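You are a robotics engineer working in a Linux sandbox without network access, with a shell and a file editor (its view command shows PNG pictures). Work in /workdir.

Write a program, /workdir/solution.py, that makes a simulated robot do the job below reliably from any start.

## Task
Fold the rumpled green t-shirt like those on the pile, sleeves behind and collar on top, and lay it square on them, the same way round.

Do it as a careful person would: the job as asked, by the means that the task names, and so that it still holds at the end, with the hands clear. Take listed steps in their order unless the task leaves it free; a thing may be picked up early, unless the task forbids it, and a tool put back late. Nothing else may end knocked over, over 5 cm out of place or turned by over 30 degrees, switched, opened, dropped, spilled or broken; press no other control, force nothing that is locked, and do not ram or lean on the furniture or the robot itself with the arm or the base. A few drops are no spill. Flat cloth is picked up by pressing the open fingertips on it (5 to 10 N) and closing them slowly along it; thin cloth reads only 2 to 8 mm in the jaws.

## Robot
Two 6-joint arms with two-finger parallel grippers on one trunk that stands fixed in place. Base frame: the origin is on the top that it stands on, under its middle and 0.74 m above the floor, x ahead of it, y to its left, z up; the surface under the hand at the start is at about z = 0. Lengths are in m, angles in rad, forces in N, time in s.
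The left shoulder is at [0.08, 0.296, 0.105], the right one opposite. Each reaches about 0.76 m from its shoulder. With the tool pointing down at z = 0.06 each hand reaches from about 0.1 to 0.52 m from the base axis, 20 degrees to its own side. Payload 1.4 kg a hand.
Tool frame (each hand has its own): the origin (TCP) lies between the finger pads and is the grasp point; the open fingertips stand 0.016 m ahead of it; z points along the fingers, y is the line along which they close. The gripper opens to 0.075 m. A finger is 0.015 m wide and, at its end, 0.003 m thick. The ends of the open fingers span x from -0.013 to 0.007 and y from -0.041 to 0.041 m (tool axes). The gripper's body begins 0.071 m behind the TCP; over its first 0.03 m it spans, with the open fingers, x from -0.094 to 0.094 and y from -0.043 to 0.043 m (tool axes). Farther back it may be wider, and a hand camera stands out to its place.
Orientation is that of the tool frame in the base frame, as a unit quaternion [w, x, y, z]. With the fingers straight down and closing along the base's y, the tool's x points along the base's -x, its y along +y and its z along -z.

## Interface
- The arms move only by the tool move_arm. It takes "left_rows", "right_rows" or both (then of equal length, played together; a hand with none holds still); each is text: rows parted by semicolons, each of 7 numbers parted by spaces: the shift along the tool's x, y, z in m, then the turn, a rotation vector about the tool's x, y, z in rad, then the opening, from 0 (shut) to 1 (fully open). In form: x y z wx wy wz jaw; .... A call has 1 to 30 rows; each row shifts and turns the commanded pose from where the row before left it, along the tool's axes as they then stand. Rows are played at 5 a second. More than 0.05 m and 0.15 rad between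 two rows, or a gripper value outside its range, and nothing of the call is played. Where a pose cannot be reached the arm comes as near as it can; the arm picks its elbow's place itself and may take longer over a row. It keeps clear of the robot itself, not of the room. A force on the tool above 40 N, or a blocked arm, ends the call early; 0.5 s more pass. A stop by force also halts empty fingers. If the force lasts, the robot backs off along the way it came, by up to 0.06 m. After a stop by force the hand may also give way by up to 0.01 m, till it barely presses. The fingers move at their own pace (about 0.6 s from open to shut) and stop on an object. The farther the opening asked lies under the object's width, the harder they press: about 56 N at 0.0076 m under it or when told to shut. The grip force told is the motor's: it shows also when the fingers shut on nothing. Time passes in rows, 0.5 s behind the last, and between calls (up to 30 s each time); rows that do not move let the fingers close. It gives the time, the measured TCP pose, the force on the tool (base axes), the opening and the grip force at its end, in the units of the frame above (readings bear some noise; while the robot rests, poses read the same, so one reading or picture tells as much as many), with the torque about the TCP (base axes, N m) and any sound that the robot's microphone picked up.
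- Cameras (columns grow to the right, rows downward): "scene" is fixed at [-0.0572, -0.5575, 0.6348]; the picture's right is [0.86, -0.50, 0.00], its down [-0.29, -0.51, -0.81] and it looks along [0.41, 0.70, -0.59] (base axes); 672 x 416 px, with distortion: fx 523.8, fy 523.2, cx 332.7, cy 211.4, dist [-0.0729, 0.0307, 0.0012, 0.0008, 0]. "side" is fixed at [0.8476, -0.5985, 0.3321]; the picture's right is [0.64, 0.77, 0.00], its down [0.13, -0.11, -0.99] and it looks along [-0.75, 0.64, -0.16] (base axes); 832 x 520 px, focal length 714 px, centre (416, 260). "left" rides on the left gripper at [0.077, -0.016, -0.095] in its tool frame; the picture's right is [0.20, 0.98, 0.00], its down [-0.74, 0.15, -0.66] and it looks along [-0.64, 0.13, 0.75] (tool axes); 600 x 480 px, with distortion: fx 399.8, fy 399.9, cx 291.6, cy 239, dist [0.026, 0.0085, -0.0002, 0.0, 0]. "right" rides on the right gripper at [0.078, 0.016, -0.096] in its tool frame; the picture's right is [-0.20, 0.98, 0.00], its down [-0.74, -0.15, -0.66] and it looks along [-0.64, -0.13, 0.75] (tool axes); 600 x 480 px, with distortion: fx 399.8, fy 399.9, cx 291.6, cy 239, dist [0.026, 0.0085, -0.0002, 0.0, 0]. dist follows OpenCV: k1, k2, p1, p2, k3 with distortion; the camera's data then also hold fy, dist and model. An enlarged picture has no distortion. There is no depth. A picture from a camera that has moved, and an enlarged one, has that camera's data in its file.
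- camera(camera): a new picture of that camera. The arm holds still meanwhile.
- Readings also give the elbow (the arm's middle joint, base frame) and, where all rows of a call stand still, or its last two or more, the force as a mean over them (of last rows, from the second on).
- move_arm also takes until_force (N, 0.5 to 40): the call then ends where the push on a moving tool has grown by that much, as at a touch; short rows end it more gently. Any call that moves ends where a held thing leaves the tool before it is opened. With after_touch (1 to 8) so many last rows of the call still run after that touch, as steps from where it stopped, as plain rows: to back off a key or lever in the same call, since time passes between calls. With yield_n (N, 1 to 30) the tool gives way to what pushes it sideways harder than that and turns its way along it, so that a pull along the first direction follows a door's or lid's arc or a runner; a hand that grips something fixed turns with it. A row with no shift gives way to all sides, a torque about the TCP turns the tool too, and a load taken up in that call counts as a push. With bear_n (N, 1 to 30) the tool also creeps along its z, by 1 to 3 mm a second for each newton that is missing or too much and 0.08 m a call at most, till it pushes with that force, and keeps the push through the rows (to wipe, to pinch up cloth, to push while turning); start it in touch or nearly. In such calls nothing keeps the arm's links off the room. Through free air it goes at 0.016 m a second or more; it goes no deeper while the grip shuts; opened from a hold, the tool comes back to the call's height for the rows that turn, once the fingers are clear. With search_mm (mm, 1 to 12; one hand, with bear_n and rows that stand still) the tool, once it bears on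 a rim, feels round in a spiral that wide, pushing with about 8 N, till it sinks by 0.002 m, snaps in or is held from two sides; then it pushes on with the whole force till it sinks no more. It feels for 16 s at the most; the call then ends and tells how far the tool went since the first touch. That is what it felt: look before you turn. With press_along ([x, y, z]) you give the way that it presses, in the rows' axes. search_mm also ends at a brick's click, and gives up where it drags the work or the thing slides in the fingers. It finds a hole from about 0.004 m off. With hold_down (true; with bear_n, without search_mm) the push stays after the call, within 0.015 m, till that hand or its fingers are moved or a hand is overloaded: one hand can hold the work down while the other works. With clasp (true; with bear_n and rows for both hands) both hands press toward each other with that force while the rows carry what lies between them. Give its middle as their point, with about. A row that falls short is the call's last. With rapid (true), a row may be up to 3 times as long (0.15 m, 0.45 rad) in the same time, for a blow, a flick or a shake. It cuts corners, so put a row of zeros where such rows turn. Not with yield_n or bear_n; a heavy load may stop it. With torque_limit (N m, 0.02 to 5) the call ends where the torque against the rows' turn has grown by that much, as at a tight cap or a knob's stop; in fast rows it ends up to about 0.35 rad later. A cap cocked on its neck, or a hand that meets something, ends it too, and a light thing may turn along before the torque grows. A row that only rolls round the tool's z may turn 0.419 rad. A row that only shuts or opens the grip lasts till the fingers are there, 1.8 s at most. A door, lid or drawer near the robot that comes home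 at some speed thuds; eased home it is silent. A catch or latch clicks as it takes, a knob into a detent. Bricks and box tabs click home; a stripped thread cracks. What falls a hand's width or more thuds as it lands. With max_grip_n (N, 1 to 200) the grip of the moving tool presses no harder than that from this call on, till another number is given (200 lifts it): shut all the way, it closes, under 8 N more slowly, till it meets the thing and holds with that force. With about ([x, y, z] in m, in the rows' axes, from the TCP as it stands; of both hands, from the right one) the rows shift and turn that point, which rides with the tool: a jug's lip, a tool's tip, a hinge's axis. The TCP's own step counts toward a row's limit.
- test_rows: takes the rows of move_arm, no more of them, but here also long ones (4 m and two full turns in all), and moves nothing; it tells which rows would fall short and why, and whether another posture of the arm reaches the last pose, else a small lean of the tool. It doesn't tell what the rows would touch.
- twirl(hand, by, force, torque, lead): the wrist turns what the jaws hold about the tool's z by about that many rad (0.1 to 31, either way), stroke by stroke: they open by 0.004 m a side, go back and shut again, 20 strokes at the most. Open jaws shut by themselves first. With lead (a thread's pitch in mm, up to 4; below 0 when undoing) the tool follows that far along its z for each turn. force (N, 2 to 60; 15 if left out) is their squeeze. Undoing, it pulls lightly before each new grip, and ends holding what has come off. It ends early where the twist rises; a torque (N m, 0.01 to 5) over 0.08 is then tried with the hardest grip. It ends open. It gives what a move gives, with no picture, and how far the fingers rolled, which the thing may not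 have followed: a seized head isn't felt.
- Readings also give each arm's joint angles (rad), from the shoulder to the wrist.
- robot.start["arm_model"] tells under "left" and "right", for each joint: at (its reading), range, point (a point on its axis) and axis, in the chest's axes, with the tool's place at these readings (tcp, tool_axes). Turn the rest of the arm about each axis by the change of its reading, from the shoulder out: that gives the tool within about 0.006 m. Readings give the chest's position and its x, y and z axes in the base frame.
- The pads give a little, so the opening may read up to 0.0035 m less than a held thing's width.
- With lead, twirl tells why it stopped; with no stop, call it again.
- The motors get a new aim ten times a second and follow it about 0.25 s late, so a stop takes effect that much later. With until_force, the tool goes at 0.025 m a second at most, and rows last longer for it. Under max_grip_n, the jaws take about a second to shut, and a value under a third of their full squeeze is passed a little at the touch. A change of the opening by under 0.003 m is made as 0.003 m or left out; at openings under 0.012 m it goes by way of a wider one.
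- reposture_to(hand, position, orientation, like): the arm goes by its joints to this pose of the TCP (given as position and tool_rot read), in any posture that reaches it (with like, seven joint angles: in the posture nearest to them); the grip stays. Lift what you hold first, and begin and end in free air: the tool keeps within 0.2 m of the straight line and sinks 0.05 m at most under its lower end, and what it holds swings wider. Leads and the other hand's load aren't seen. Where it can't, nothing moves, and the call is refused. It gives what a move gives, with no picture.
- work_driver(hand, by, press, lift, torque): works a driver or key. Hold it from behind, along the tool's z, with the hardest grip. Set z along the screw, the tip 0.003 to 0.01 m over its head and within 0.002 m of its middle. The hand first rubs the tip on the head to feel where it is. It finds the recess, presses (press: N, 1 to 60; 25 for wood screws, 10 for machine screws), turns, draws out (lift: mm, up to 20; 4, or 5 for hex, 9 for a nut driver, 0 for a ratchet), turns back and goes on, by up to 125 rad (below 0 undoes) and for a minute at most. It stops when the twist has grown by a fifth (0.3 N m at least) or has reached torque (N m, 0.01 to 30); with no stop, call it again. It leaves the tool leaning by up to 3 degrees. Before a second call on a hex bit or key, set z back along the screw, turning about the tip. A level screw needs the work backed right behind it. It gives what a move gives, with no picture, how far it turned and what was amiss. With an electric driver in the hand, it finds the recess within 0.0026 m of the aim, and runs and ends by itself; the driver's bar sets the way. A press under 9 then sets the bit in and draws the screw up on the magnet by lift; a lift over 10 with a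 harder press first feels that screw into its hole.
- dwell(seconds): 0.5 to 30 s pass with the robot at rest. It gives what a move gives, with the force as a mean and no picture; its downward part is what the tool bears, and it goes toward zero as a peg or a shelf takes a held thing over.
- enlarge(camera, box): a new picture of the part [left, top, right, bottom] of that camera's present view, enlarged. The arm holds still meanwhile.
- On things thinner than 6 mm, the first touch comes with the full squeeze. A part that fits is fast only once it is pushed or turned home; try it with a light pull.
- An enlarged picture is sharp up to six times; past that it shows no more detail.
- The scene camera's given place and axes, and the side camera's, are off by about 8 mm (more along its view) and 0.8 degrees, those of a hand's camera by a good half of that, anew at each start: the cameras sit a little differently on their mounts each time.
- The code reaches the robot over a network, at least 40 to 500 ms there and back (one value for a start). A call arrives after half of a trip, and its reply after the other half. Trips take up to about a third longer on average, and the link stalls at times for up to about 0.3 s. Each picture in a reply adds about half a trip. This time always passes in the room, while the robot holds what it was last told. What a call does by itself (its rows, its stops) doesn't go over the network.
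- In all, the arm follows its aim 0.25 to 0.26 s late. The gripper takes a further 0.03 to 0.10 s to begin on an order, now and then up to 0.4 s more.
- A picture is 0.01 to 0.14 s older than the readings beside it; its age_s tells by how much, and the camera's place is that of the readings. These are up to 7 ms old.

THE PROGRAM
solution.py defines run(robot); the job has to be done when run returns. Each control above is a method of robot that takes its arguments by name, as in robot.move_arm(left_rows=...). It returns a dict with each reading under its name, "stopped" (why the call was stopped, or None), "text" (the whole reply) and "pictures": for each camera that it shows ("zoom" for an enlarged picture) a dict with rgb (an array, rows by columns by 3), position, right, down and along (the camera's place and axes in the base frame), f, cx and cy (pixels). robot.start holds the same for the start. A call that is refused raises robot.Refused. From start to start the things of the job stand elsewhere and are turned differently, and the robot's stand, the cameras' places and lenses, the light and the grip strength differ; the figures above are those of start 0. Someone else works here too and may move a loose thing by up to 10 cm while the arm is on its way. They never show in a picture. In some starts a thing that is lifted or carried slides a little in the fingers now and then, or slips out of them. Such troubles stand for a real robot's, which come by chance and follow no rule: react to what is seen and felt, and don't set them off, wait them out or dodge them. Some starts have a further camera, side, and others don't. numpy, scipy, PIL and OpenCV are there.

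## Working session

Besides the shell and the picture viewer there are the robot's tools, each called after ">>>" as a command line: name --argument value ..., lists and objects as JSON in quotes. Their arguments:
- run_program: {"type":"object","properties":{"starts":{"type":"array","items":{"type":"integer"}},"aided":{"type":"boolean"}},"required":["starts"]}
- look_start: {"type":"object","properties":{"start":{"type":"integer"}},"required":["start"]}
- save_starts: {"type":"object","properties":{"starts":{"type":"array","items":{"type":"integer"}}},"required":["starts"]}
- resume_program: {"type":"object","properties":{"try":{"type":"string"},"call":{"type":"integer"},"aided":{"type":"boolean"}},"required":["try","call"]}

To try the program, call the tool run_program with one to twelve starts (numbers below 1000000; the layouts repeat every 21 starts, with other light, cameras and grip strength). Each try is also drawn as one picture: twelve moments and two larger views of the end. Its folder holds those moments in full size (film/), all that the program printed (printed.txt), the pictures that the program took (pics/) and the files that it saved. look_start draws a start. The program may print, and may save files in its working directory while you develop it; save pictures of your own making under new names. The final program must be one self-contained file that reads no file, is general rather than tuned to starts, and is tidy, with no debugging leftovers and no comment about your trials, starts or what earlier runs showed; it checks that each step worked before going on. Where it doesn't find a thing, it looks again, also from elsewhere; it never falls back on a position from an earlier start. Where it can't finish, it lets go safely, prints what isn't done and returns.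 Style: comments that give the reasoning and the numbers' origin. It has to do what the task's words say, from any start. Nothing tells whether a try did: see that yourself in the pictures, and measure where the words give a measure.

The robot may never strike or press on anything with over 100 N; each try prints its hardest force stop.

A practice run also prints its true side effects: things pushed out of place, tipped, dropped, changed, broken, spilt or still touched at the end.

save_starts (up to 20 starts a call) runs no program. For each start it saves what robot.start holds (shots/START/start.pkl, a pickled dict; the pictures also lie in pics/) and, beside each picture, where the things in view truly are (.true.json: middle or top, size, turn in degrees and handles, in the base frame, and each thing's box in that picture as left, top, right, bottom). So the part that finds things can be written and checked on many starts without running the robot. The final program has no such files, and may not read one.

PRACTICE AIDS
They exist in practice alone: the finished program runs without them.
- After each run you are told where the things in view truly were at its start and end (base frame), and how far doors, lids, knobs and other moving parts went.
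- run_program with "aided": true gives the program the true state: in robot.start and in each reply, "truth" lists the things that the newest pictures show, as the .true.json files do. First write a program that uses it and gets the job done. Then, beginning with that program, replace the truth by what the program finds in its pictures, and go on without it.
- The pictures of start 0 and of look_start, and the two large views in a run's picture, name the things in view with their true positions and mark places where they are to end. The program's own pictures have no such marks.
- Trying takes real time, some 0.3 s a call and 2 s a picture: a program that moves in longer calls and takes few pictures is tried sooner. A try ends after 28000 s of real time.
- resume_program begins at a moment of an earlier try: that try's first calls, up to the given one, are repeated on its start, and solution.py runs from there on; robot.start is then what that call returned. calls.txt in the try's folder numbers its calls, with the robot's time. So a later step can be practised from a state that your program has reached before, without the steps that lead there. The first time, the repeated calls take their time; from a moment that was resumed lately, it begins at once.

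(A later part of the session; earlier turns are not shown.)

>>> run_program --starts '[0,1,2,3,4,5,7,8,9,10,12,13]' --aided true

```text
start 0: the program ran to its end; ended at 302 s after 161 calls; force stops 0; side effects: none; picture: runs/032_start0/film.png
truly, at the start (base frame, m): green t-shirt middle [0.252, 0.024, 0.009], its own corners (two of the hem, then the upper outer ends) [[0.054, 0.009, 0.002], [0.245, -0.136, 0.002], [0.403, -0.12, 0.002], [0.18, 0.248, 0.003]], the middle of its top edge [0.404, 0.105, 0.002], 64% lying open; folded green t-shirt middle [0.506, -0.296, 0.031], turned -44.0 degrees; folded green t-shirt middle [0.519, -0.294, 0.01], turned -46.0 degrees
truly, at the end (base frame, m): green t-shirt middle [0.517, -0.31, 0.051], its own corners (two of the hem, then the upper outer ends) [[0.553, -0.197, 0.044], [0.577, -0.265, 0.044], [0.525, -0.287, 0.042], [0.551, -0.303, 0.051]], the middle of its top edge [0.603, -0.246, 0.045], 30% lying open; folded green t-shirt middle [0.528, -0.277, 0.031], turned -53.0 degrees; folded green t-shirt middle [0.535, -0.264, 0.01], turned -50.0 degrees
{'PAT': 1}
 pile [506, -296, -44.0]
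gaps 0.0024 0.0038
flat 0.0034 0.427
state 55
gaps 0.0024 0.0035
half 0.0032 0.219
fetched [ 0.394 -0.223  0.   ] 86  pile [402, -196, -1.0]
fetched [ 0.394 -0.222  0.   ] 80  pile [402, -196, -6.0]
state 106
gaps 0.0062 0.0043
stack [ 0.398 -0.236  0.   ] 79 0.227 0.201
state 146
push -90 0.137 -43
stack [ 0.512 -0.33   0.   ] 31 0.217 0.199
 pile [528, -277, -53.0]
push 0 -0.004 4
home [ 0.497 -0.326  0.   ] 35 True

start 1: the program ran to its end; ended at 143 s after 84 calls; force stops 0; side effects: none; picture: runs/032_start1/film.png
truly, at the start (base frame, m): green t-shirt middle [0.238, 0.058, 0.009], its own corners (two of the hem, then the upper outer ends) [[0.043, 0.021, 0.002], [0.248, -0.102, 0.002], [0.404, -0.069, 0.002], [0.142, 0.273, 0.003]], the middle of its top edge [0.38, 0.155, 0.002], 63% lying open; folded green t-shirt middle [0.506, -0.296, 0.031], turned -44.0 degrees; folded green t-shirt middle [0.519, -0.294, 0.01], turned -46.0 degrees
truly, at the end (base frame, m): green t-shirt middle [0.369, 0.062, 0.007], its own corners (two of the hem, then the upper outer ends) [[0.237, 0.194, 0.002], [0.53, 0.123, 0.002], [0.539, -0.001, 0.001], [0.203, 0.129, 0.001]], the middle of its top edge [0.409, 0.164, 0.009], 52% lying open; folded green t-shirt middle [0.506, -0.296, 0.031], turned -44.0 degrees; folded green t-shirt middle [0.519, -0.294, 0.01], turned -46.0 degrees
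{'PAT': 1}
 pile [506, -296, -44.0]
gaps 0.003 0.0035
flat 0.0017 0.423
state 56
gaps 0.0029 0.0034
half 0.0037 0.222
TROUBLE Traceback (most recent call last):
  File "solution.py", line 1113, in run
    try: J.work()
         ~~~~~~^^
  File "solution.py", line 1081, in work
    home = self.find_pile(guess)
  File "solution.py", line 829, in find_pile
    raise Trouble("the pile cannot be made out")
<run_path>.Trouble: the pile cannot be made out

start 2: the program ran to its end; ended at 469 s after 252 calls; force stops 0; side effects: promo tee is still touched; picture: runs/032_start2/film.png
truly, at the start (base frame, m): green t-shirt middle [0.291, -0.058, 0.009], its own corners (two of the hem, then the upper outer ends) [[0.174, 0.104, 0.002], [0.151, -0.135, 0.002], [0.247, -0.262, 0.002], [0.444, 0.121, 0.003]], the middle of its top edge [0.44, -0.145, 0.002], 63% lying open; folded green t-shirt middle [0.248, -0.467, 0.031], turned -89.0 degrees; folded green t-shirt middle [0.259, -0.474, 0.01], turned -91.0 degrees
truly, at the end (base frame, m): green t-shirt middle [0.2, -0.453, 0.051], its own corners (two of the hem, then the upper outer ends) [[0.267, -0.393, 0.052], [0.295, -0.477, 0.043], [0.214, -0.429, 0.043], [0.227, -0.421, 0.045]], the middle of its top edge [0.305, -0.449, 0.047], 30% lying open; folded green t-shirt middle [0.214, -0.435, 0.031], turned -83.0 degrees; folded green t-shirt middle [0.222, -0.438, 0.01], turned -83.0 degrees
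{'FLAT_MISS': 0.0013}
 pile [248, -467, -89.0]
gaps 0.0033 0.0018
flat 0.0017 0.427
gaps 0.0033 0.003
flat 0.0023 0.418
gaps 0.0036 0.0036
flat 0.0017 0.402
state 116
gaps 0.0033 0.0033
half 0.0039 0.221
fetched [ 0.369 -0.233  0.   ] 68  pile [355, -220, -26.0]
fetched [ 0.375 -0.228  0.   ] 72  pile [364, -218, -18.0]
state 167
gaps 0.0066 0.0057
stack [ 0.379 -0.236  0.   ] 76 0.212 0.199
state 195
push 180 0.299 -70
stack [ 0.222 -0.518  0.   ] 17 0.212 0.206
 pile [231, -496, -74.0]
push 0 0.041 -11
stack [ 0.242 -0.508  0.   ] 7 0.206 0.203
 pile [248, -492, -84.0]
push 90 0.025 -1
stack [ 0.25  -0.452  0.   ] -1 0.198 0.192
 pile [252, -428, -92.0]
push 180 0.019 7
stack [ 0.199 -0.463  0.   ] 16 0.191 0.191
 pile [214, -435, -83.0]
push 90 -0.005 -10
home [ 0.246 -0.483  0.   ] 6 False

start 3: the program ran to its end; ended at 434 s after 206 calls; force stops 0; side effects: none; picture: runs/032_start3/film.png
truly, at the start (base frame, m): green t-shirt middle [0.274, -0.023, 0.009], its own corners (two of the hem, then the upper outer ends) [[0.162, 0.141, 0.002], [0.131, -0.097, 0.002], [0.224, -0.226, 0.002], [0.432, 0.151, 0.003]], the middle of its top edge [0.42, -0.115, 0.002], 64% lying open; folded green t-shirt middle [0.298, -0.417, 0.031], turned -89.0 degrees; folded green t-shirt middle [0.309, -0.424, 0.01], turned -91.0 degrees
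truly, at the end (base frame, m): green t-shirt middle [0.267, -0.394, 0.053], its own corners (two of the hem, then the upper outer ends) [[0.362, -0.351, 0.043], [0.334, -0.412, 0.043], [0.267, -0.388, 0.043], [0.31, -0.359, 0.042]], the middle of its top edge [0.378, -0.406, 0.045], 29% lying open; folded green t-shirt middle [0.291, -0.389, 0.031], turned -96.0 degrees; folded green t-shirt middle [0.297, -0.412, 0.01], turned -97.0 degrees
{'PAT': 1}
 pile [298, -417, -89.0]
gaps 0.0033 0.0019
flat 0.0022 0.409
state 56
gaps 0.0033 0.0033
half 0.0036 0.219
fetched [ 0.368 -0.242  0.   ] 56  pile [366, -237, -31.0]
fetched [ 0.373 -0.245  0.   ] 70  pile [372, -236, -25.0]
fetched [ 0.377 -0.232  0.   ] 71  pile [378, -223, -24.0]
state 124
gaps 0.0067 0.0052
stack [ 0.383 -0.247  0.   ] 71 0.223 0.195
state 164
push 180 0.216 -75
stack [ 0.255 -0.482  0.   ] 18 0.222 0.195
 pile [274, -451, -75.0]
push 90 0.066 -22
stack [ 0.273 -0.419  0.   ] -15 0.195 0.189
 pile [287, -397, -102.0]
push 90 0.007 11
stack [ 0.278 -0.409  0.   ] -9 0.197 0.191
 pile [291, -389, -96.0]
push 90 -0.006 4
home [ 0.294 -0.427  0.   ] -4 True

start 4: the program ran to its end; ended at 332 s after 178 calls; force stops 0; side effects: none; picture: runs/032_start4/film.png
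truly, at the start (base frame, m): green t-shirt middle [0.243, 0.03, 0.009], its own corners (two of the hem, then the upper outer ends) [[0.047, 0.069, 0.002], [0.193, -0.122, 0.002], [0.349, -0.15, 0.002], [0.233, 0.265, 0.003]], the middle of its top edge [0.41, 0.068, 0.002], 63% lying open; folded green t-shirt middle [0.541, -0.331, 0.031], turned -44.0 degrees; folded green t-shirt middle [0.554, -0.329, 0.01], turned -46.0 degrees
truly, at the end (base frame, m): green t-shirt middle [0.548, -0.342, 0.053], its own corners (two of the hem, then the upper outer ends) [[0.604, -0.256, 0.043], [0.62, -0.316, 0.043], [0.565, -0.325, 0.043], [0.562, -0.344, 0.051]], the middle of its top edge [0.643, -0.276, 0.043], 31% lying open; folded green t-shirt middle [0.559, -0.329, 0.031], turned -52.0 degrees; folded green t-shirt middle [0.563, -0.311, 0.01], turned -51.0 degrees
{'PAT': 1}
 pile [541, -331, -44.0]
gaps 0.0019 0.0019
flat 0.0012 0.404
state 55
gaps 0.0033 0.0022
half 0.0053 0.227
fetched [ 0.395 -0.218  0.   ] 88  pile [377, -206, -1.0]
fetched [ 0.394 -0.219  0.   ] 87  pile [376, -207, -2.0]
fetched [ 0.394 -0.22   0.   ] 85  pile [375, -208, -4.0]
fetched [ 0.394 -0.22   0.   ] 82  pile [375, -208, -7.0]
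state 121
gaps 0.0056 0.0056
stack [ 0.397 -0.229  0.   ] 80 0.226 0.198
state 166
push -90 0.203 -38
stack [ 0.581 -0.342  0.   ] 35 0.192 0.183
 pile [559, -329, -52.0]
push -90 -0.002 7
home [ 0.56  -0.343  0.   ] 41 True

start 5: the program ran to its end; ended at 339 s after 181 calls; force stops 0; side effects: none; picture: runs/032_start5/film.png
truly, at the start (base frame, m): green t-shirt middle [0.228, -0.015, 0.009], its own corners (two of the hem, then the upper outer ends) [[0.035, -0.062, 0.002], [0.247, -0.174, 0.002], [0.401, -0.133, 0.002], [0.121, 0.195, 0.003]], the middle of its top edge [0.365, 0.09, 0.002], 64% lying open; folded green t-shirt middle [0.506, -0.296, 0.031], turned -44.0 degrees; folded green t-shirt middle [0.519, -0.294, 0.01], turned -46.0 degrees
truly, at the end (base frame, m): green t-shirt middle [0.515, -0.296, 0.056], its own corners (two of the hem, then the upper outer ends) [[0.579, -0.191, 0.053], [0.621, -0.254, 0.043], [0.524, -0.266, 0.043], [0.506, -0.264, 0.047]], the middle of its top edge [0.596, -0.251, 0.059], 28% lying open; folded green t-shirt middle [0.516, -0.284, 0.031], turned -55.0 degrees; folded green t-shirt middle [0.526, -0.279, 0.01], turned -54.0 degrees
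{'SIDE_OPENING': 0.045}
 pile [506, -296, -44.0]
gaps 0.0035 0.0022
flat 0.0045 0.415
gaps 0.0035 0.0029
flat 0.0041 0.405
state 86
gaps 0.0038 0.0029
half 0.0033 0.214
fetched [ 0.399 -0.225  0.   ] 90  pile [384, -217, 1.0]
fetched [ 0.398 -0.224  0.   ] 82  pile [383, -217, -7.0]
state 139
gaps 0.0058 0.0029
stack [ 0.406 -0.224  0.   ] 83 0.216 0.186
state 167
push -90 0.145 -46
stack [ 0.545 -0.294  0.   ] 36 0.195 0.187
 pile [516, -284, -55.0]
push -90 0.001 1
home [ 0.527 -0.298  0.   ] 37 True

start 7: the program ran to its end; ended at 167 s after 90 calls; force stops 0; side effects: none; picture: runs/032_start7/film.png
truly, at the start (base frame, m): green t-shirt middle [0.238, 0.024, 0.009], its own corners (two of the hem, then the upper outer ends) [[0.043, 0.065, 0.002], [0.187, -0.127, 0.002], [0.343, -0.156, 0.002], [0.231, 0.26, 0.003]], the middle of its top edge [0.407, 0.06, 0.002], 64% lying open; folded green t-shirt middle [0.506, -0.296, 0.031], turned -44.0 degrees; folded green t-shirt middle [0.519, -0.294, 0.01], turned -46.0 degrees
truly, at the end (base frame, m): green t-shirt middle [0.359, 0.067, 0.008], its own corners (two of the hem, then the upper outer ends) [[0.246, 0.208, 0.002], [0.537, 0.11, 0.005], [0.577, 0.029, 0.001], [0.175, 0.154, 0.011]], the middle of its top edge [0.374, 0.178, 0.019], 52% lying open; folded green t-shirt middle [0.506, -0.296, 0.031], turned -44.0 degrees; folded green t-shirt middle [0.519, -0.294, 0.01], turned -46.0 degrees
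{'SIDE_OPENING': 0.045, 'PAT': 1}
 pile [506, -296, -44.0]
gaps 0.0035 0.0021
flat 0.0015 0.427
state 57
gaps 0.0032 0.0032
half 0.0048 0.225
TROUBLE Traceback (most recent call last):
  File "solution.py", line 1113, in run
    try: J.work()
         ~~~~~~^^
  File "solution.py", line 1081, in work
    home = self.find_pile(guess)
  File "solution.py", line 829, in find_pile
    raise Trouble("the pile cannot be made out")
<run_path>.Trouble: the pile cannot be made out

start 8: the program ran to its end; ended at 279 s after 166 calls; force stops 0; side effects: none; picture: runs/032_start8/film.png
truly, at the start (base frame, m): green t-shirt middle [0.244, -0.036, 0.009], its own corners (two of the hem, then the upper outer ends) [[0.055, -0.098, 0.002], [0.275, -0.193, 0.002], [0.425, -0.14, 0.002], [0.119, 0.164, 0.003]], the middle of its top edge [0.371, 0.08, 0.002], 64% lying open; folded green t-shirt middle [0.506, -0.296, 0.031], turned -44.0 degrees; folded green t-shirt middle [0.519, -0.294, 0.01], turned -46.0 degrees
truly, at the end (base frame, m): green t-shirt middle [0.52, -0.301, 0.054], its own corners (two of the hem, then the upper outer ends) [[0.56, -0.204, 0.043], [0.611, -0.274, 0.043], [0.535, -0.28, 0.043], [0.538, -0.273, 0.043]], the middle of its top edge [0.604, -0.228, 0.044], 32% lying open; folded green t-shirt middle [0.532, -0.286, 0.031], turned -50.0 degrees; folded green t-shirt middle [0.533, -0.271, 0.01], turned -49.0 degrees
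{'HALF_PATH': [[0.1, 0.15, 15], [0.25, 0.225, 52], [0.22, 0.19, 48], [0.12, 0.11, 40], [0.008, 0.016, 28]]}
 pile [506, -296, -44.0]
gaps 0.0036 0.0036
flat 0.0023 0.432
state 57
gaps 0.0026 0.0029
half 0.004 0.224
fetched [ 0.393 -0.219  0.   ] 86  pile [399, -209, -3.0]
fetched [ 0.391 -0.221  0.   ] 85  pile [397, -210, -4.0]
fetched [ 0.392 -0.22   0.   ] 79  pile [398, -210, -10.0]
state 124
gaps 0.0055 0.0055
stack [ 0.399 -0.23   0.   ] 81 0.219 0.207
state 152
push -90 0.132 -42
stack [ 0.522 -0.311  0.   ] 42 0.213 0.211
 pile [532, -286, -50.0]
push 0 -0.004 -4
home [ 0.502 -0.307  0.   ] 38 True

start 9: the program ran to its end; ended at 207 s after 108 calls; force stops 0; side effects: none; picture: runs/032_start9/film.png
truly, at the start (base frame, m): green t-shirt middle [0.221, -0.092, 0.009], its own corners (two of the hem, then the upper outer ends) [[0.087, 0.056, 0.002], [0.09, -0.184, 0.002], [0.199, -0.3, 0.002], [0.354, 0.102, 0.003]], the middle of its top edge [0.378, -0.162, 0.002], 64% lying open; folded green t-shirt middle [0.198, -0.517, 0.031], turned -89.0 degrees; folded green t-shirt middle [0.209, -0.524, 0.01], turned -91.0 degrees
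truly, at the end (base frame, m): green t-shirt middle [0.32, 0.061, 0.009], its own corners (two of the hem, then the upper outer ends) [[0.136, -0.111, 0.014], [0.375, -0.165, 0.012], [0.458, 0.06, 0.001], [0.189, 0.165, 0.012]], the middle of its top edge [0.37, 0.219, 0.002], 77% lying open; folded green t-shirt middle [0.198, -0.517, 0.031], turned -89.0 degrees; folded green t-shirt middle [0.209, -0.524, 0.01], turned -91.0 degrees
{'SIDE_OPENING': 0.045}
 pile [198, -517, -89.0]
gaps 0.0022 0.0019
flat 0.0081 0.387
gaps 0.0038 0.0029
Once more: the shirt does not lie as it was laid
Once more: the shirt does not lie as it was laid
TROUBLE Traceback (most recent call last):
  File "solution.py", line 1113, in run
    try: J.work()
         ~~~~~~^^
  File "solution.py", line 1078, in work
    scene = self.repeat(self.spread, scene, flat_fault)
  File "solution.py", line 1053, in repeat
    raise Trouble("the shirt will not lie smooth")
<run_path>.Trouble: the shirt will not lie smooth

start 10: the program ran to its end; ended at 257 s after 140 calls; force stops 0; side effects: tee pile was pushed out of place; picture: runs/032_start10/film.png
truly, at the start (base frame, m): green t-shirt middle [0.291, 0.029, 0.009], its own corners (two of the hem, then the upper outer ends) [[0.136, 0.155, 0.002], [0.176, -0.082, 0.002], [0.302, -0.179, 0.002], [0.392, 0.242, 0.003]], the middle of its top edge [0.457, -0.016, 0.002], 64% lying open; folded green t-shirt middle [0.298, -0.417, 0.031], turned -89.0 degrees; folded green t-shirt middle [0.309, -0.424, 0.01], turned -91.0 degrees
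truly, at the end (base frame, m): green t-shirt middle [0.355, 0.061, 0.01], its own corners (two of the hem, then the upper outer ends) [[0.229, 0.186, 0.009], [0.513, 0.106, 0.002], [0.51, 0.028, 0.001], [0.175, 0.129, 0.001]], the middle of its top edge [0.381, 0.157, 0.014], 47% lying open; folded green t-shirt middle [0.371, -0.226, 0.031], turned -29.0 degrees; folded green t-shirt middle [0.378, -0.224, 0.01], turned -32.0 degrees
{'HALF_PATH': [[0.1, 0.15, 15], [0.25, 0.225, 52], [0.18, 0.2, 48], [0.09, 0.15, 40], [0.008, 0.016, 28]]}
 pile [298, -417, -89.0]
gaps 0.0019 0.0015
flat 0.0035 0.387
state 56
gaps 0.0031 0.0032
half 0.0066 0.211
fetched [ 0.358 -0.258  0.   ] 57  pile [347, -250, -37.0]
fetched [ 0.373 -0.228  0.   ] 50  pile [358, -226, -36.0]
fetched [ 0.381 -0.236  0.   ] 62  pile [369, -229, -32.0]
fetched [ 0.382 -0.233  0.   ] 63  pile [371, -226, -29.0]
TROUBLE Traceback (most recent call last):
  File "solution.py", line 1113, in run
    try: J.work()
         ~~~~~~^^
  File "solution.py", line 1082, in work
    pile = self.fetch_pile(home)
  File "solution.py", line 1064, in fetch_pile
    raise Trouble("the pile did not slide to where both hands reach it")
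<run_path>.Trouble: the pile did not slide to where both hands reach it

start 12: the program ran to its end; ended at 324 s after 156 calls; force stops 0; side effects: none; picture: runs/032_start12/film.png
truly, at the start (base frame, m): green t-shirt middle [0.219, -0.058, 0.009], its own corners (two of the hem, then the upper outer ends) [[0.033, -0.127, 0.002], [0.256, -0.214, 0.002], [0.404, -0.155, 0.002], [0.088, 0.138, 0.003]], the middle of its top edge [0.343, 0.062, 0.002], 64% lying open; folded green t-shirt middle [0.506, -0.296, 0.031], turned -44.0 degrees; folded green t-shirt middle [0.519, -0.294, 0.01], turned -46.0 degrees
truly, at the end (base frame, m): green t-shirt middle [0.509, -0.298, 0.055], its own corners (two of the hem, then the upper outer ends) [[0.554, -0.227, 0.045], [0.613, -0.289, 0.043], [0.516, -0.277, 0.043], [0.534, -0.263, 0.043]], the middle of its top edge [0.603, -0.245, 0.047], 29% lying open; folded green t-shirt middle [0.519, -0.289, 0.031], turned -59.0 degrees; folded green t-shirt middle [0.528, -0.284, 0.01], turned -57.0 degrees
{'HALF_PATH': [[0.1, 0.15, 15], [0.25, 0.225, 52], [0.22, 0.19, 48], [0.12, 0.11, 40], [0.008, 0.016, 28]]}
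 pile [506, -296, -44.0]
gaps 0.0034 0.0035
flat 0.0024 0.43
state 57
gaps 0.0027 0.003
half 0.0032 0.217
fetched [ 0.395 -0.225  0.   ] 92  pile [384, -217, 3.0]
fetched [ 0.396 -0.224  0.   ] 88  pile [386, -216, -1.0]
fetched [ 0.395 -0.223  0.   ] 78  pile [387, -215, -12.0]
state 114
gaps 0.0067 0.0056
stack [ 0.401 -0.232  0.   ] 79 0.216 0.196
state 143
push -90 0.143 -43
stack [ 0.535 -0.298  0.   ] 27 0.183 0.18
 pile [519, -289, -59.0]
push -90 0.002 9
home [ 0.522 -0.301  0.   ] 36 True

start 13: the program ran to its end; ended at 267 s after 155 calls; force stops 0; side effects: none; picture: runs/032_start13/film.png
truly, at the start (base frame, m): green t-shirt middle [0.229, -0.064, 0.009], its own corners (two of the hem, then the upper outer ends) [[0.033, -0.099, 0.002], [0.238, -0.224, 0.002], [0.394, -0.193, 0.002], [0.135, 0.151, 0.003]], the middle of its top edge [0.372, 0.032, 0.002], 64% lying open; folded green t-shirt middle [0.506, -0.296, 0.031], turned -44.0 degrees; folded green t-shirt middle [0.519, -0.294, 0.01], turned -46.0 degrees
truly, at the end (base frame, m): green t-shirt middle [0.508, -0.306, 0.054], its own corners (two of the hem, then the upper outer ends) [[0.585, -0.207, 0.044], [0.606, -0.302, 0.043], [0.56, -0.317, 0.042], [0.519, -0.297, 0.043]], the middle of its top edge [0.594, -0.245, 0.049], 32% lying open; folded green t-shirt middle [0.521, -0.296, 0.031], turned -62.0 degrees; folded green t-shirt middle [0.523, -0.283, 0.01], turned -59.0 degrees
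{'HALF_PATH': [[0.1, 0.15, 15], [0.25, 0.225, 52], [0.18, 0.2, 48], [0.09, 0.15, 40], [0.008, 0.016, 28]]}
 pile [506, -296, -44.0]
gaps 0.0022 0.004
flat 0.0037 0.424
state 57
gaps 0.0029 0.0029
half 0.0061 0.219
fetched [ 0.396 -0.228  0.   ] 91  pile [383, -228, 0.0]
fetched [ 0.395 -0.225  0.   ] 80  pile [384, -225, -11.0]
state 110
gaps 0.0065 0.005
stack [ 0.402 -0.235  0.   ] 78 0.219 0.206
state 142
push -90 0.138 -42
stack [ 0.538 -0.293  0.   ] 20 0.186 0.2
 pile [521, -296, -62.0]
push 0 -0.002 16
home [ 0.526 -0.288  0.   ] 36 True
```

```bash
cd /workdir && ls && wc -l src/* && cat mk.sh && cat variants.json
```

```text
__pycache__
base.py
cal1.py
cal2.py
cal3.py
cal4.py
cal5.py
cal6.py
e1.py
e2.py
e3.py
e4.py
e5.py
e6.py
e7.py
e8.py
ends.py
keep
kin.py
lib.py
maps.py
meas.py
mk.sh
mock.py
opt.py
ortho.py
pics
res.py
runs
sheet.py
shots
show.py
solution.py
src
start0
t1.py
t14.py
t15.py
t16.py
t17.py
t18.py
t19.py
t2.py
t20.py
t21.py
t22.py
t23.py
t24.py
t25.py
t26.py
v
variants.json
views.py
  136 src/a_geometry.py
  140 src/b_motion.py
  174 src/c_vision.py
  103 src/d_map.py
   74 src/dev.py
   98 src/e_shapes.py
  368 src/f_job.py
   22 src/z_dev.py
 1115 total
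#!/bin/bash
cd /workdir; cat src/a_geometry.py src/b_motion.py src/c_vision.py src/d_map.py src/dev.py src/e_shapes.py src/f_job.py "$@" > solution.py; python -m py_compile solution.py
{"all":{},
"0":{"PAT":1},"1":{"PAT":1},"3":{"PAT":1},"4":{"PAT":1},
"5":{"SIDE_OPENING":0.045},"7":{"SIDE_OPENING":0.045,"PAT":1},"9":{"SIDE_OPENING":0.045},
"8":{"HALF_PATH":[[0.1,0.15,15],[0.25,0.225,52],[0.22,0.19,48],[0.12,0.11,40],[0.008,0.016,28]]},
"12":{"HALF_PATH":[[0.1,0.15,15],[0.25,0.225,52],[0.22,0.19,48],[0.12,0.11,40],[0.008,0.016,28]]},
"13":{"HALF_PATH":[[0.1,0.15,15],[0.25,0.225,52],[0.18,0.2,48],[0.09,0.15,40],[0.008,0.016,28]]},
"10":{"HALF_PATH":[[0.1,0.15,15],[0.25,0.225,52],[0.18,0.2,48],[0.09,0.15,40],[0.008,0.016,28]]},
"2":{"FLAT_MISS":0.0013}}
```

```bash
cd /workdir && cat src/f_job.py
```

```text
# ---------------------------------------------------------------- the job

# Postures, as joint angles; they serve both arms, whose joints are mirrored.
PARK = vec(-0.3, -0.6, 1.6, 1.4, 1.4, 0.6)     # drawn back, out of the other hand's way and view
NEAR = vec(0.1, -0.8, 1.75, 1.44, 0.8, 1.9)    # these two show the arm's half of the table
FAR = vec(0.35, -0.1, 1.15, 1.44, 0.95, 1.9)
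# A joint's offset shows only if the joint turns between views, so these differ in all joints.
SURVEY_POSTURES = [NEAR, vec(0.22, -0.4, 1.42, 1.44, 0.85, 1.95),
                   vec(0.8, -0.4, 1.76, 1.45, 1.2, 0.6), vec(1.2, 0.1, 1.25, 1.44, 2.3, -1.95)]
# These are like the poses that pinch: the left hand's fingertips, yaw and lean.
SURVEY_POSES = [((0.3, 0.17, 0.135), -90, 0), ((0.22, 0.05, 0.135), -10, 0),
                ((0.33, 0.1, 0.09), -100, 10)]

# Where the work is laid: in the strip that both hands reach, lengthwise, the collar to the left.
FLAT = Frame((0.275, -0.175), 78)     # the spread shirt's hem
HALVED = Frame((0.337, -0.035), 75)   # the halved shirt's fold
BENCH = Frame((0.385, -0.225), 76)     # the pile's middle while the shirt is laid on it

HALF_FOLD = 0.208
HALF_PATH = [(0.10, 0.15, 15), (0.25, 0.22, 52), (0.20, 0.19, 48), (0.11, 0.135, 40), (0.008, 0.016, 28)]
SIDE_FOLD = 0.099
SIDE_OPENING = 0.055
SIDE_PATH = [(0.055, 0.35, 52), (0.05, 0.325, 50), (-0.094, 0.19, 35), (-0.02, 0.16, 30), (0.04, 0.08, 35), (0.085, 0.022, 42)]
LEAST_HELD = 0.0012   # one pinched layer reads 0.0014 m in the jaws


def overhead(arm, point):
    """The posture that holds the camera 0.4 m above a point, with a free view straight down."""
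    # With these wrist angles the camera stands 0.128 m aside of the arm's plane and 0.34 m out,
    # and the 0.264 m upper arm tilts to carry it nearer or farther.
    out = (point - arm.foot)[:2]
    aside = np.arcsin(min(0.128 / np.linalg.norm(out), 0.8))
    tilt = np.arcsin(np.clip((np.linalg.norm(out) * np.cos(aside) - 0.34) / 0.264, -0.7, 0.6))
    return vec(np.radians(heading(out)) * arm.axes[0, 2] - aside, tilt, 1.31 - tilt, 1.45, 1.15, 1.95)


def tilted(axes, degrees, toward):
    return turn(np.radians(degrees) * along(toward - 90)) @ axes


class Job:
    def __init__(self, robot):
        self.hands = Hands(robot)
        self.arms = self.hands.arms

    # ------------------------------------------------------------ looking

    def survey(self):
        """Look at the table from many postures, and calibrate the arms on the cloth's outline."""
        hands = self.hands
        for _ in range(3):
            shots = {h: [] for h in HANDS}
            hands.swing({h: PARK for h in HANDS})
            for h in HANDS:
                for posture in SURVEY_POSTURES:
                    hands.swing({h: posture})
                    shots[h].append(hands.picture(h))
                for (x, y, z), yaw, lean in SURVEY_POSES:
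                    yaw *= SIDE[h]
                    hands.swing_to({h: (vec(x, SIDE[h] * y, z), tool(yaw, lean, yaw))})
                    shots[h].append(hands.picture(h))
                hands.swing({h: PARK})
                self.arms[h].in_picture = own_hand([picture for _, picture in shots[h]])
            views = [View(self.arms[h], *shot) for h in HANDS for shot in shots[h]]
            confirmed = calibrate(views)
            log("confirmed", confirmed.round(2)) #DEV
            # The views disagree if something was moved meanwhile.
            if np.percentile(confirmed, 15) > 0.45:
                return Map(views)
        raise Trouble("the cameras' views do not agree")

    def look(self):
        hands, views = self.hands, []
        hands.set_jaws(HANDS, FULL_GAP)
        for h, other in (HANDS[::-1], HANDS):
            for posture in (NEAR, FAR):
                hands.swing({h: posture, other: PARK})
                views.append(hands.view(h))
        return Map(views)

    def look_down(self, point, z):
        """The map from straight above the piece of cloth nearest to the point, and that piece."""
        hands = self.hands
        hands.set_jaws(HANDS, FULL_GAP)
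        for _ in range(3):
            hands.swing({"right": overhead(self.arms["right"], point), "left": PARK})
            scene = Map([hands.view("right")], z)
            piece = min(scene.pieces() or [scene.largest()],
                        key=lambda piece: np.linalg.norm(scene.points[piece].mean(0) - point))
            point, before = scene.points[piece].mean(0), point
            if np.linalg.norm((point - before)[:2]) < 0.025:
                break
        return scene, piece

    def find_pile(self, guess):
        """The bare pile's frame, facing its collar."""
        scene, piece = self.look_down(guess, PILE_TOP - 0.004)   # its edges are rounded
        frame, length, width = find_rectangle(scene.outline(piece))
        printed = print_of(scene, piece)
        log("pile", frame.origin.round(3), round(frame.yaw), round(length, 3), round(width, 3), len(printed)); draw(self.hands, scene, 'pile', [], [box(frame, length, width)]) #DEV
        if max(abs(length - PILE_LENGTH), abs(width - PILE_WIDTH)) > 0.045 or len(printed) < 30:
            raise Trouble("the pile cannot be made out")
        # The print lies on the half away from the collar.
        return Frame(frame.origin, wrap(frame.yaw + 180 * (frame.local(printed)[:, 0].mean() > 0)))

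    def find_stack(self, guess):
        """The frame and the outline of the pile with the shirt on it."""
        scene, piece = self.look_down(guess.origin, PILE_TOP + 0.008)
        outline = scene.outline(piece)
        frame, length, width = find_rectangle(outline, guess.yaw)
        say("stack", frame.origin.round(3), round(frame.yaw), round(length, 3), round(width, 3)); draw(self.hands, scene, 'stack', [], [box(guess)]) #DEV
        return frame, outline

    # ------------------------------------------------------------ handling cloth

    def pinch(self, scene, grips, opening):
        """Pick up the cloth at grips {hand: (point, axes)}, where the map shows it."""
        hands = self.hands
        hands.swing_to(raised(grips, 0.10))
        if any(scene.differs(Map([hands.view(h)]), grips[h][0]) for h in HANDS):
            raise Trouble("the shirt has been moved")
        empty = dict(grips)
        for force in (8, 10, 10):
            hands.set_jaws(empty, opening)
            above = raised(empty, 0.018)
            hands.move(above)
            hands.settle(above)
            for h, (point, axes) in empty.items():
                hands.press(h, point[2], force)
                drift = (hands.pose(h)[0] - point) * [1, 1, 0]
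                if np.linalg.norm(drift) > 0.007:   # the soft joints stray alike a second time
                    hands.rise([h], 0.03)
                    hands.move({h: (above[h][0] - drift, axes)})
                    hands.press(h, point[2], force)
            log('   pinch miss', {h: ((hands.pose(h)[0] - grips[h][0]) * 1e3).round() for h in empty}) #DEV
            # Under a set force the jaws shut slowly, which gathers the cloth, and hold evenly.
            hands.set_jaws(empty, 0)
            hands.stand(empty, max_grip_n=25)
            # Pressing has left the command below the table; this takes it back before the lift.
            hands.rise(empty, 0.035)
            say('gaps', *[hands.gap(h) for h in HANDS]) #DEV
            empty = {h: grips[h] for h in empty if hands.gap(h) < LEAST_HELD}
            if not empty:
                return
        raise Trouble("the fingers did not get hold of the cloth")

    def carry(self, *waypoints, pace):
        self.hands.move(*waypoints, pace=pace)
        if min(self.hands.gap(h) for h in HANDS) < LEAST_HELD:
            raise Trouble("the cloth slipped out of the fingers")

    def release(self, then):
        """Open a little, draw the fingers out along their length, and go on to the poses `then`."""
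        hands = self.hands
        hands.set_jaws(HANDS, 0.022)
        hands.stand(HANDS)
        poses = {h: hands.pose(h) for h in HANDS}
        hands.move({h: (tip - 0.04 * axes[:, 2], axes) for h, (tip, axes) in poses.items()},
                   then, pace=0.025)

    def spread(self, scene):
        """Hang the shirt by its shoulders, so that it falls smooth, and lay it out, hem first."""
        shoulders = find_shoulders(scene)
        facing = heading(shoulders["left"] - shoulders["right"]) - 90
        # The hands are turned 45 degrees to each other's side, which keeps their bodies apart.
        yaws = {h: np.clip(facing - SIDE[h] * 45, -90, 5 if h == "left" else 120) for h in HANDS}
        grip_yaws = dict(yaws)
        for h in HANDS:
            out = shoulders[h] - self.arms[h].foot
            if np.linalg.norm(out) > 0.5:
                grip_yaws[h] = heading(out)
        grips = {h: self.arms[h].level(shoulders[h], grip_yaws[h], 15) for h in HANDS}
        self.pinch(scene, grips, 0.03)

        def held(middle, z, yaw):
            poses = {}
            for h in HANDS:
                tip = Frame(middle, yaw)(0, SIDE[h] * 0.131, z)
                own = np.clip(grip_yaws[h] + yaw - facing, -90, 5 if h == "left" else 120)
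                poses[h] = tip, tool(own, 15, heading(tip - self.arms[h].foot))
            return poses

        middle = (shoulders["left"] + shoulders["right"] + vec(0.66, 0, 0)) / 4
        spin = FLAT.yaw - facing
        self.carry(raised(grips, 0.08), held(middle, 0.28, facing),
                   held((0.35, -0.03), 0.46, facing + 0.15 * spin), pace=0.045)
        self.carry(held((0.32, -0.13), 0.45, facing + 0.66 * spin), held(FLAT.origin, 0.44, FLAT.yaw),
                   held(FLAT.origin, 0.40, FLAT.yaw), pace=0.03)
        self.carry(*[held(FLAT(0.38 * share), 0.40 - 0.385 * share, FLAT.yaw)
                     for share in (0.25, 0.5, 0.75, 1)], pace=0.035)
        self.release(held(FLAT(0.36), 0.12, FLAT.yaw))

    def halve(self, scene):
        """Lift the shirt across its middle and lay it so that the hem half trails underneath."""
        lay = Lay(scene)
        hem, fold = lay.frame, 0.018 if lay.halved else HALF_FOLD
        t = 0.132
        yaw = {"left": -108, "right": -78}
        self.pinch(scene, {h: self.arms[h].level(hem(fold, SIDE[h] * t), hem.yaw + yaw[h], 24)
                           for h in HANDS}, 0.03)

        def held(s, z, tilt):
            return {h: (HALVED(s, SIDE[h] * (t + 0.003), z),
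                        tilted(tool(HALVED.yaw + yaw[h], 16, HALVED.yaw + yaw[h]), tilt, HALVED.yaw))
                    for h in HANDS}

        self.carry(*[held(*point) for point in HALF_PATH[:2]], pace=0.03)
        snap(self.hands, 'scene', 'hang') #DEV
        self.carry(*[held(*point) for point in HALF_PATH[2:]], pace=0.022)
        self.release(held(0.04, 0.12, 15))

    def fold_sides(self, scene, pile):
        """Lift the halved shirt along one side's fold line and lay it on the pile in a Z."""
        lay = Lay(scene)
        fold, length = lay.frame, lay.length
        at = {"left": 0.184, "right": 0.022}
        yaw = {"left": -180, "right": 14}
        grips = {h: self.arms[h].level(fold(at[h], SIDE_FOLD, 0.003), fold.yaw + yaw[h], lean)
                 for h, lean in (("left", 11), ("right", 23))}
        self.pinch(scene, grips, SIDE_OPENING)

        def held(frame, t, z, tilt):
            return {h: (frame(at[h] - length / 2 + SIDE[h] * 0.002, t, PILE_TOP + z),
                        tilted(tool(frame.yaw + yaw[h], 16, frame.yaw + yaw[h]), tilt, frame.yaw - 90))
                    for h in HANDS}

        middle = Frame(fold(length / 2), fold.yaw)
        self.carry(held(middle, 0.04, 0.12, 20), held(middle, 0, 0.345, 50),
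                   held(pile, *SIDE_PATH[0]), pace=0.03)
        snap(self.hands, 'scene side', 'over') #DEV
        self.carry(*[held(pile, *point) for point in SIDE_PATH[1:-3]], pace=0.02)
        snap(self.hands, 'scene', 'rev') #DEV
        self.carry(*[held(pile, *point) for point in SIDE_PATH[-3:]], pace=0.018)
        self.release(held(pile, 0.09, 0.15, 22))

    # ------------------------------------------------------------ moving the pile

    def slide(self, pile, goal):
        """Slide the bare pile, with the right hand's open fingertips pressing on its middle."""
        hands, foot = self.hands, self.arms["right"].foot
        spin = 1.15 * wrap(goal.yaw - pile.yaw)   # the pile turns a little less than the hand
        yaw = (heading(pile.origin - foot) + heading(goal.origin - foot) - spin) / 2
        nearest = min(np.linalg.norm(pile.origin - foot), np.linalg.norm(goal.origin - foot))
        axes = tool(yaw, np.interp(nearest, [0.27, 0.36], [0, 18]), yaw)
        top = {"right": (pile(0, 0, PILE_TOP), axes)}
        hands.swing_to(raised(top, 0.09))
        hands.move(raised(top, 0.02))
        hands.settle(raised(top, 0.02))
        hands.press("right", PILE_TOP, 8)
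        tip = hands.pose("right")[0]
        way = goal.origin - pile.origin
        way *= 1 + 0.015 / max(np.linalg.norm(way), 0.05)   # the dragging arm trails by this much
        hands.move(*[{"right": (tip + share * way, turn(np.radians(share * spin) * UP) @ axes)}
                     for share in (0.25, 0.5, 0.75, 1)], pace=0.016, **hands.bearing("right", 8))
        hands.rise(["right"], 0.09)

    def push(self, stack, goal):
        """Push the loaded pile toward the goal, the open fingertips low against one of its edges."""
        hands, arm = self.hands, self.arms["right"]
        spin = wrap(goal.yaw - stack.yaw)
        way = Frame(stack.origin, stack.yaw + spin / 2).local(goal.origin)
        plans = []
        for facing, depth, breadth in ((-90, PILE_WIDTH, PILE_LENGTH), (180, PILE_LENGTH, PILE_WIDTH),
                                       (0, PILE_LENGTH, PILE_WIDTH), (90, PILE_WIDTH, PILE_LENGTH)):
            askew = wrap(heading(way) - facing)
            slant = np.clip(askew, -PUSH_SLANT, PUSH_SLANT)
            length = np.linalg.norm(way) * np.cos(np.radians(askew - slant)) / np.sinc(spin / 360)
            bend = np.radians(spin) / max(length, 0.01)
            aside = -depth / 2 * np.tan(np.radians(slant)) - PUSH_GYR * bend
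            aside = np.clip(aside, 0.06 - breadth / 2, breadth / 2 - 0.06)
            frame, poses = Frame(stack.origin, stack.yaw + facing), []
            for _ in range(7):
                poses.append(arm.level(frame(-depth / 2 - 0.01, aside, PUSH_Z), frame.yaw, 30))
                frame = Frame(frame.origin + length / 6 * along(frame.yaw + spin / 12 + slant),
                              frame.yaw + spin / 6)
            leans = [np.degrees(np.arcsin(np.hypot(*axes[:2, 2]))) * np.sign(axes[:, 2] @ along(heading(-axes[:, 0]))) for _, axes in poses]
            room = min(np.linalg.norm(tip - arm.foot) for tip, _ in poses)
            log('plan', facing, round(length, 3), round(slant), round(aside, 3), np.round(leans), round(room, 3)) #DEV
            if min(leans) > PUSH_LEAN and room > 0.2:
                plans.append((length, facing, poses, Frame(stack.origin + length * np.sinc(spin / 360) * along(stack.yaw + facing + spin / 2 + slant), goal.yaw)))
        length, facing, poses, self.expected = max(plans, key=lambda plan: plan[0], default=(0, 0, [], 0))
        say('push', facing, round(length, 3), round(spin)) #DEV
        if length < 0.004:
            return False
        tip, axes = poses[0]
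        ready = {"right": (tip - 0.025 * along(stack.yaw + facing), axes)}
        hands.swing_to(raised(ready, 0.13))
        hands.move(ready)
        hands.settle(ready)
        hands.move(*[{"right": pose} for pose in poses], pace=0.014)
        hands.settle({"right": poses[-1]})
        snap(hands, 'scene side', 'push') #DEV
        tip, axes = hands.pose("right")
        clear = {"right": (tip - 0.025 * along(stack.yaw + spin + facing) + 0.01 * UP, axes)}
        hands.move(clear, raised(clear, 0.12))
        return True

    # ------------------------------------------------------------ the whole job

    def let_go(self):
        """Lower what the hands may hold, open them and draw them back."""
        hands = self.hands
        holding = [h for h in HANDS if hands.jaw[h] == 0 and hands.gap(h) > LEAST_HELD]
        if holding:
            hands.move({h: (np.minimum(hands.pose(h)[0], vec(1, 1, 0.1)), hands.pose(h)[1]) for h in holding})
        hands.set_jaws(HANDS, 0.03)
        hands.stand(HANDS)
        low = [h for h in HANDS if hands.pose(h)[0][2] < 0.15]
        if low:
            hands.rise(low, 0.1)
        hands.set_jaws(HANDS, FULL_GAP)
        hands.swing({h: PARK for h in HANDS})

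    def repeat(self, step, scene, fault):
        """Do a step until a fresh look finds little fault with it; later tries may be less perfect."""
        for allowed in (1, 1.3, 2, 3):
            try:
                step(scene)
            except Trouble as trouble:
                print("Once more:", trouble)
                self.let_go()
            scene = self.look()
            draw(self.hands, scene, step.__name__) #DEV
            if fault(scene) < allowed:
                return scene
        raise Trouble("the shirt will not lie smooth")

    def fetch_pile(self, pile):
        for _ in range(4):
            self.slide(pile, BENCH)
            pile = self.find_pile(BENCH.origin)
            say('fetched', pile.origin.round(3), round(pile.yaw), self.hands.robot.pl) #DEV
            if pile.near(BENCH, 0.016, 6):
                return pile
        if pile.near(BENCH, 0.03, 12):
            return pile
        raise Trouble("the pile did not slide to where both hands reach it")

    def return_pile(self, stack, home):
        for _ in range(5):
            if stack.near(home, 0.008, 4) or not self.push(stack, home):
                break
            stack = self.find_stack(self.expected)[0]
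            say(self.hands.robot.pl) #DEV
        return stack.near(home, 0.035, 20)

    def work(self):
        scene = self.survey()
        guess = scene.points[scene.pieces()[1]].mean(0)
        say(self.hands.robot.pl) #DEV
        scene = self.repeat(self.spread, scene, flat_fault)
        save_state(self, guess=guess) #DEV
        scene = self.repeat(self.halve, scene, half_fault)
        home = self.find_pile(guess)
        pile = self.fetch_pile(home)
        save_state(self, pile=pile, home=home) #DEV
        self.fold_sides(scene, pile)
        stack, outline = self.find_stack(pile)
        inspect(self, pile, 'end') #DEV
        if PAT: pat(self, pile); inspect(self, pile, 'pat') #DEV
        save_state(self, pile=pile, home=home) #DEV
        say('home', home.origin.round(3), round(home.yaw), self.return_pile(stack, home))
        inspect(self, home, 'home') #DEV
        self.hands.swing({h: PARK for h in HANDS})

PUSH_SLANT, PUSH_GYR, PUSH_Z, PUSH_LEAN = 28, 0.014, 0.013, 0
```

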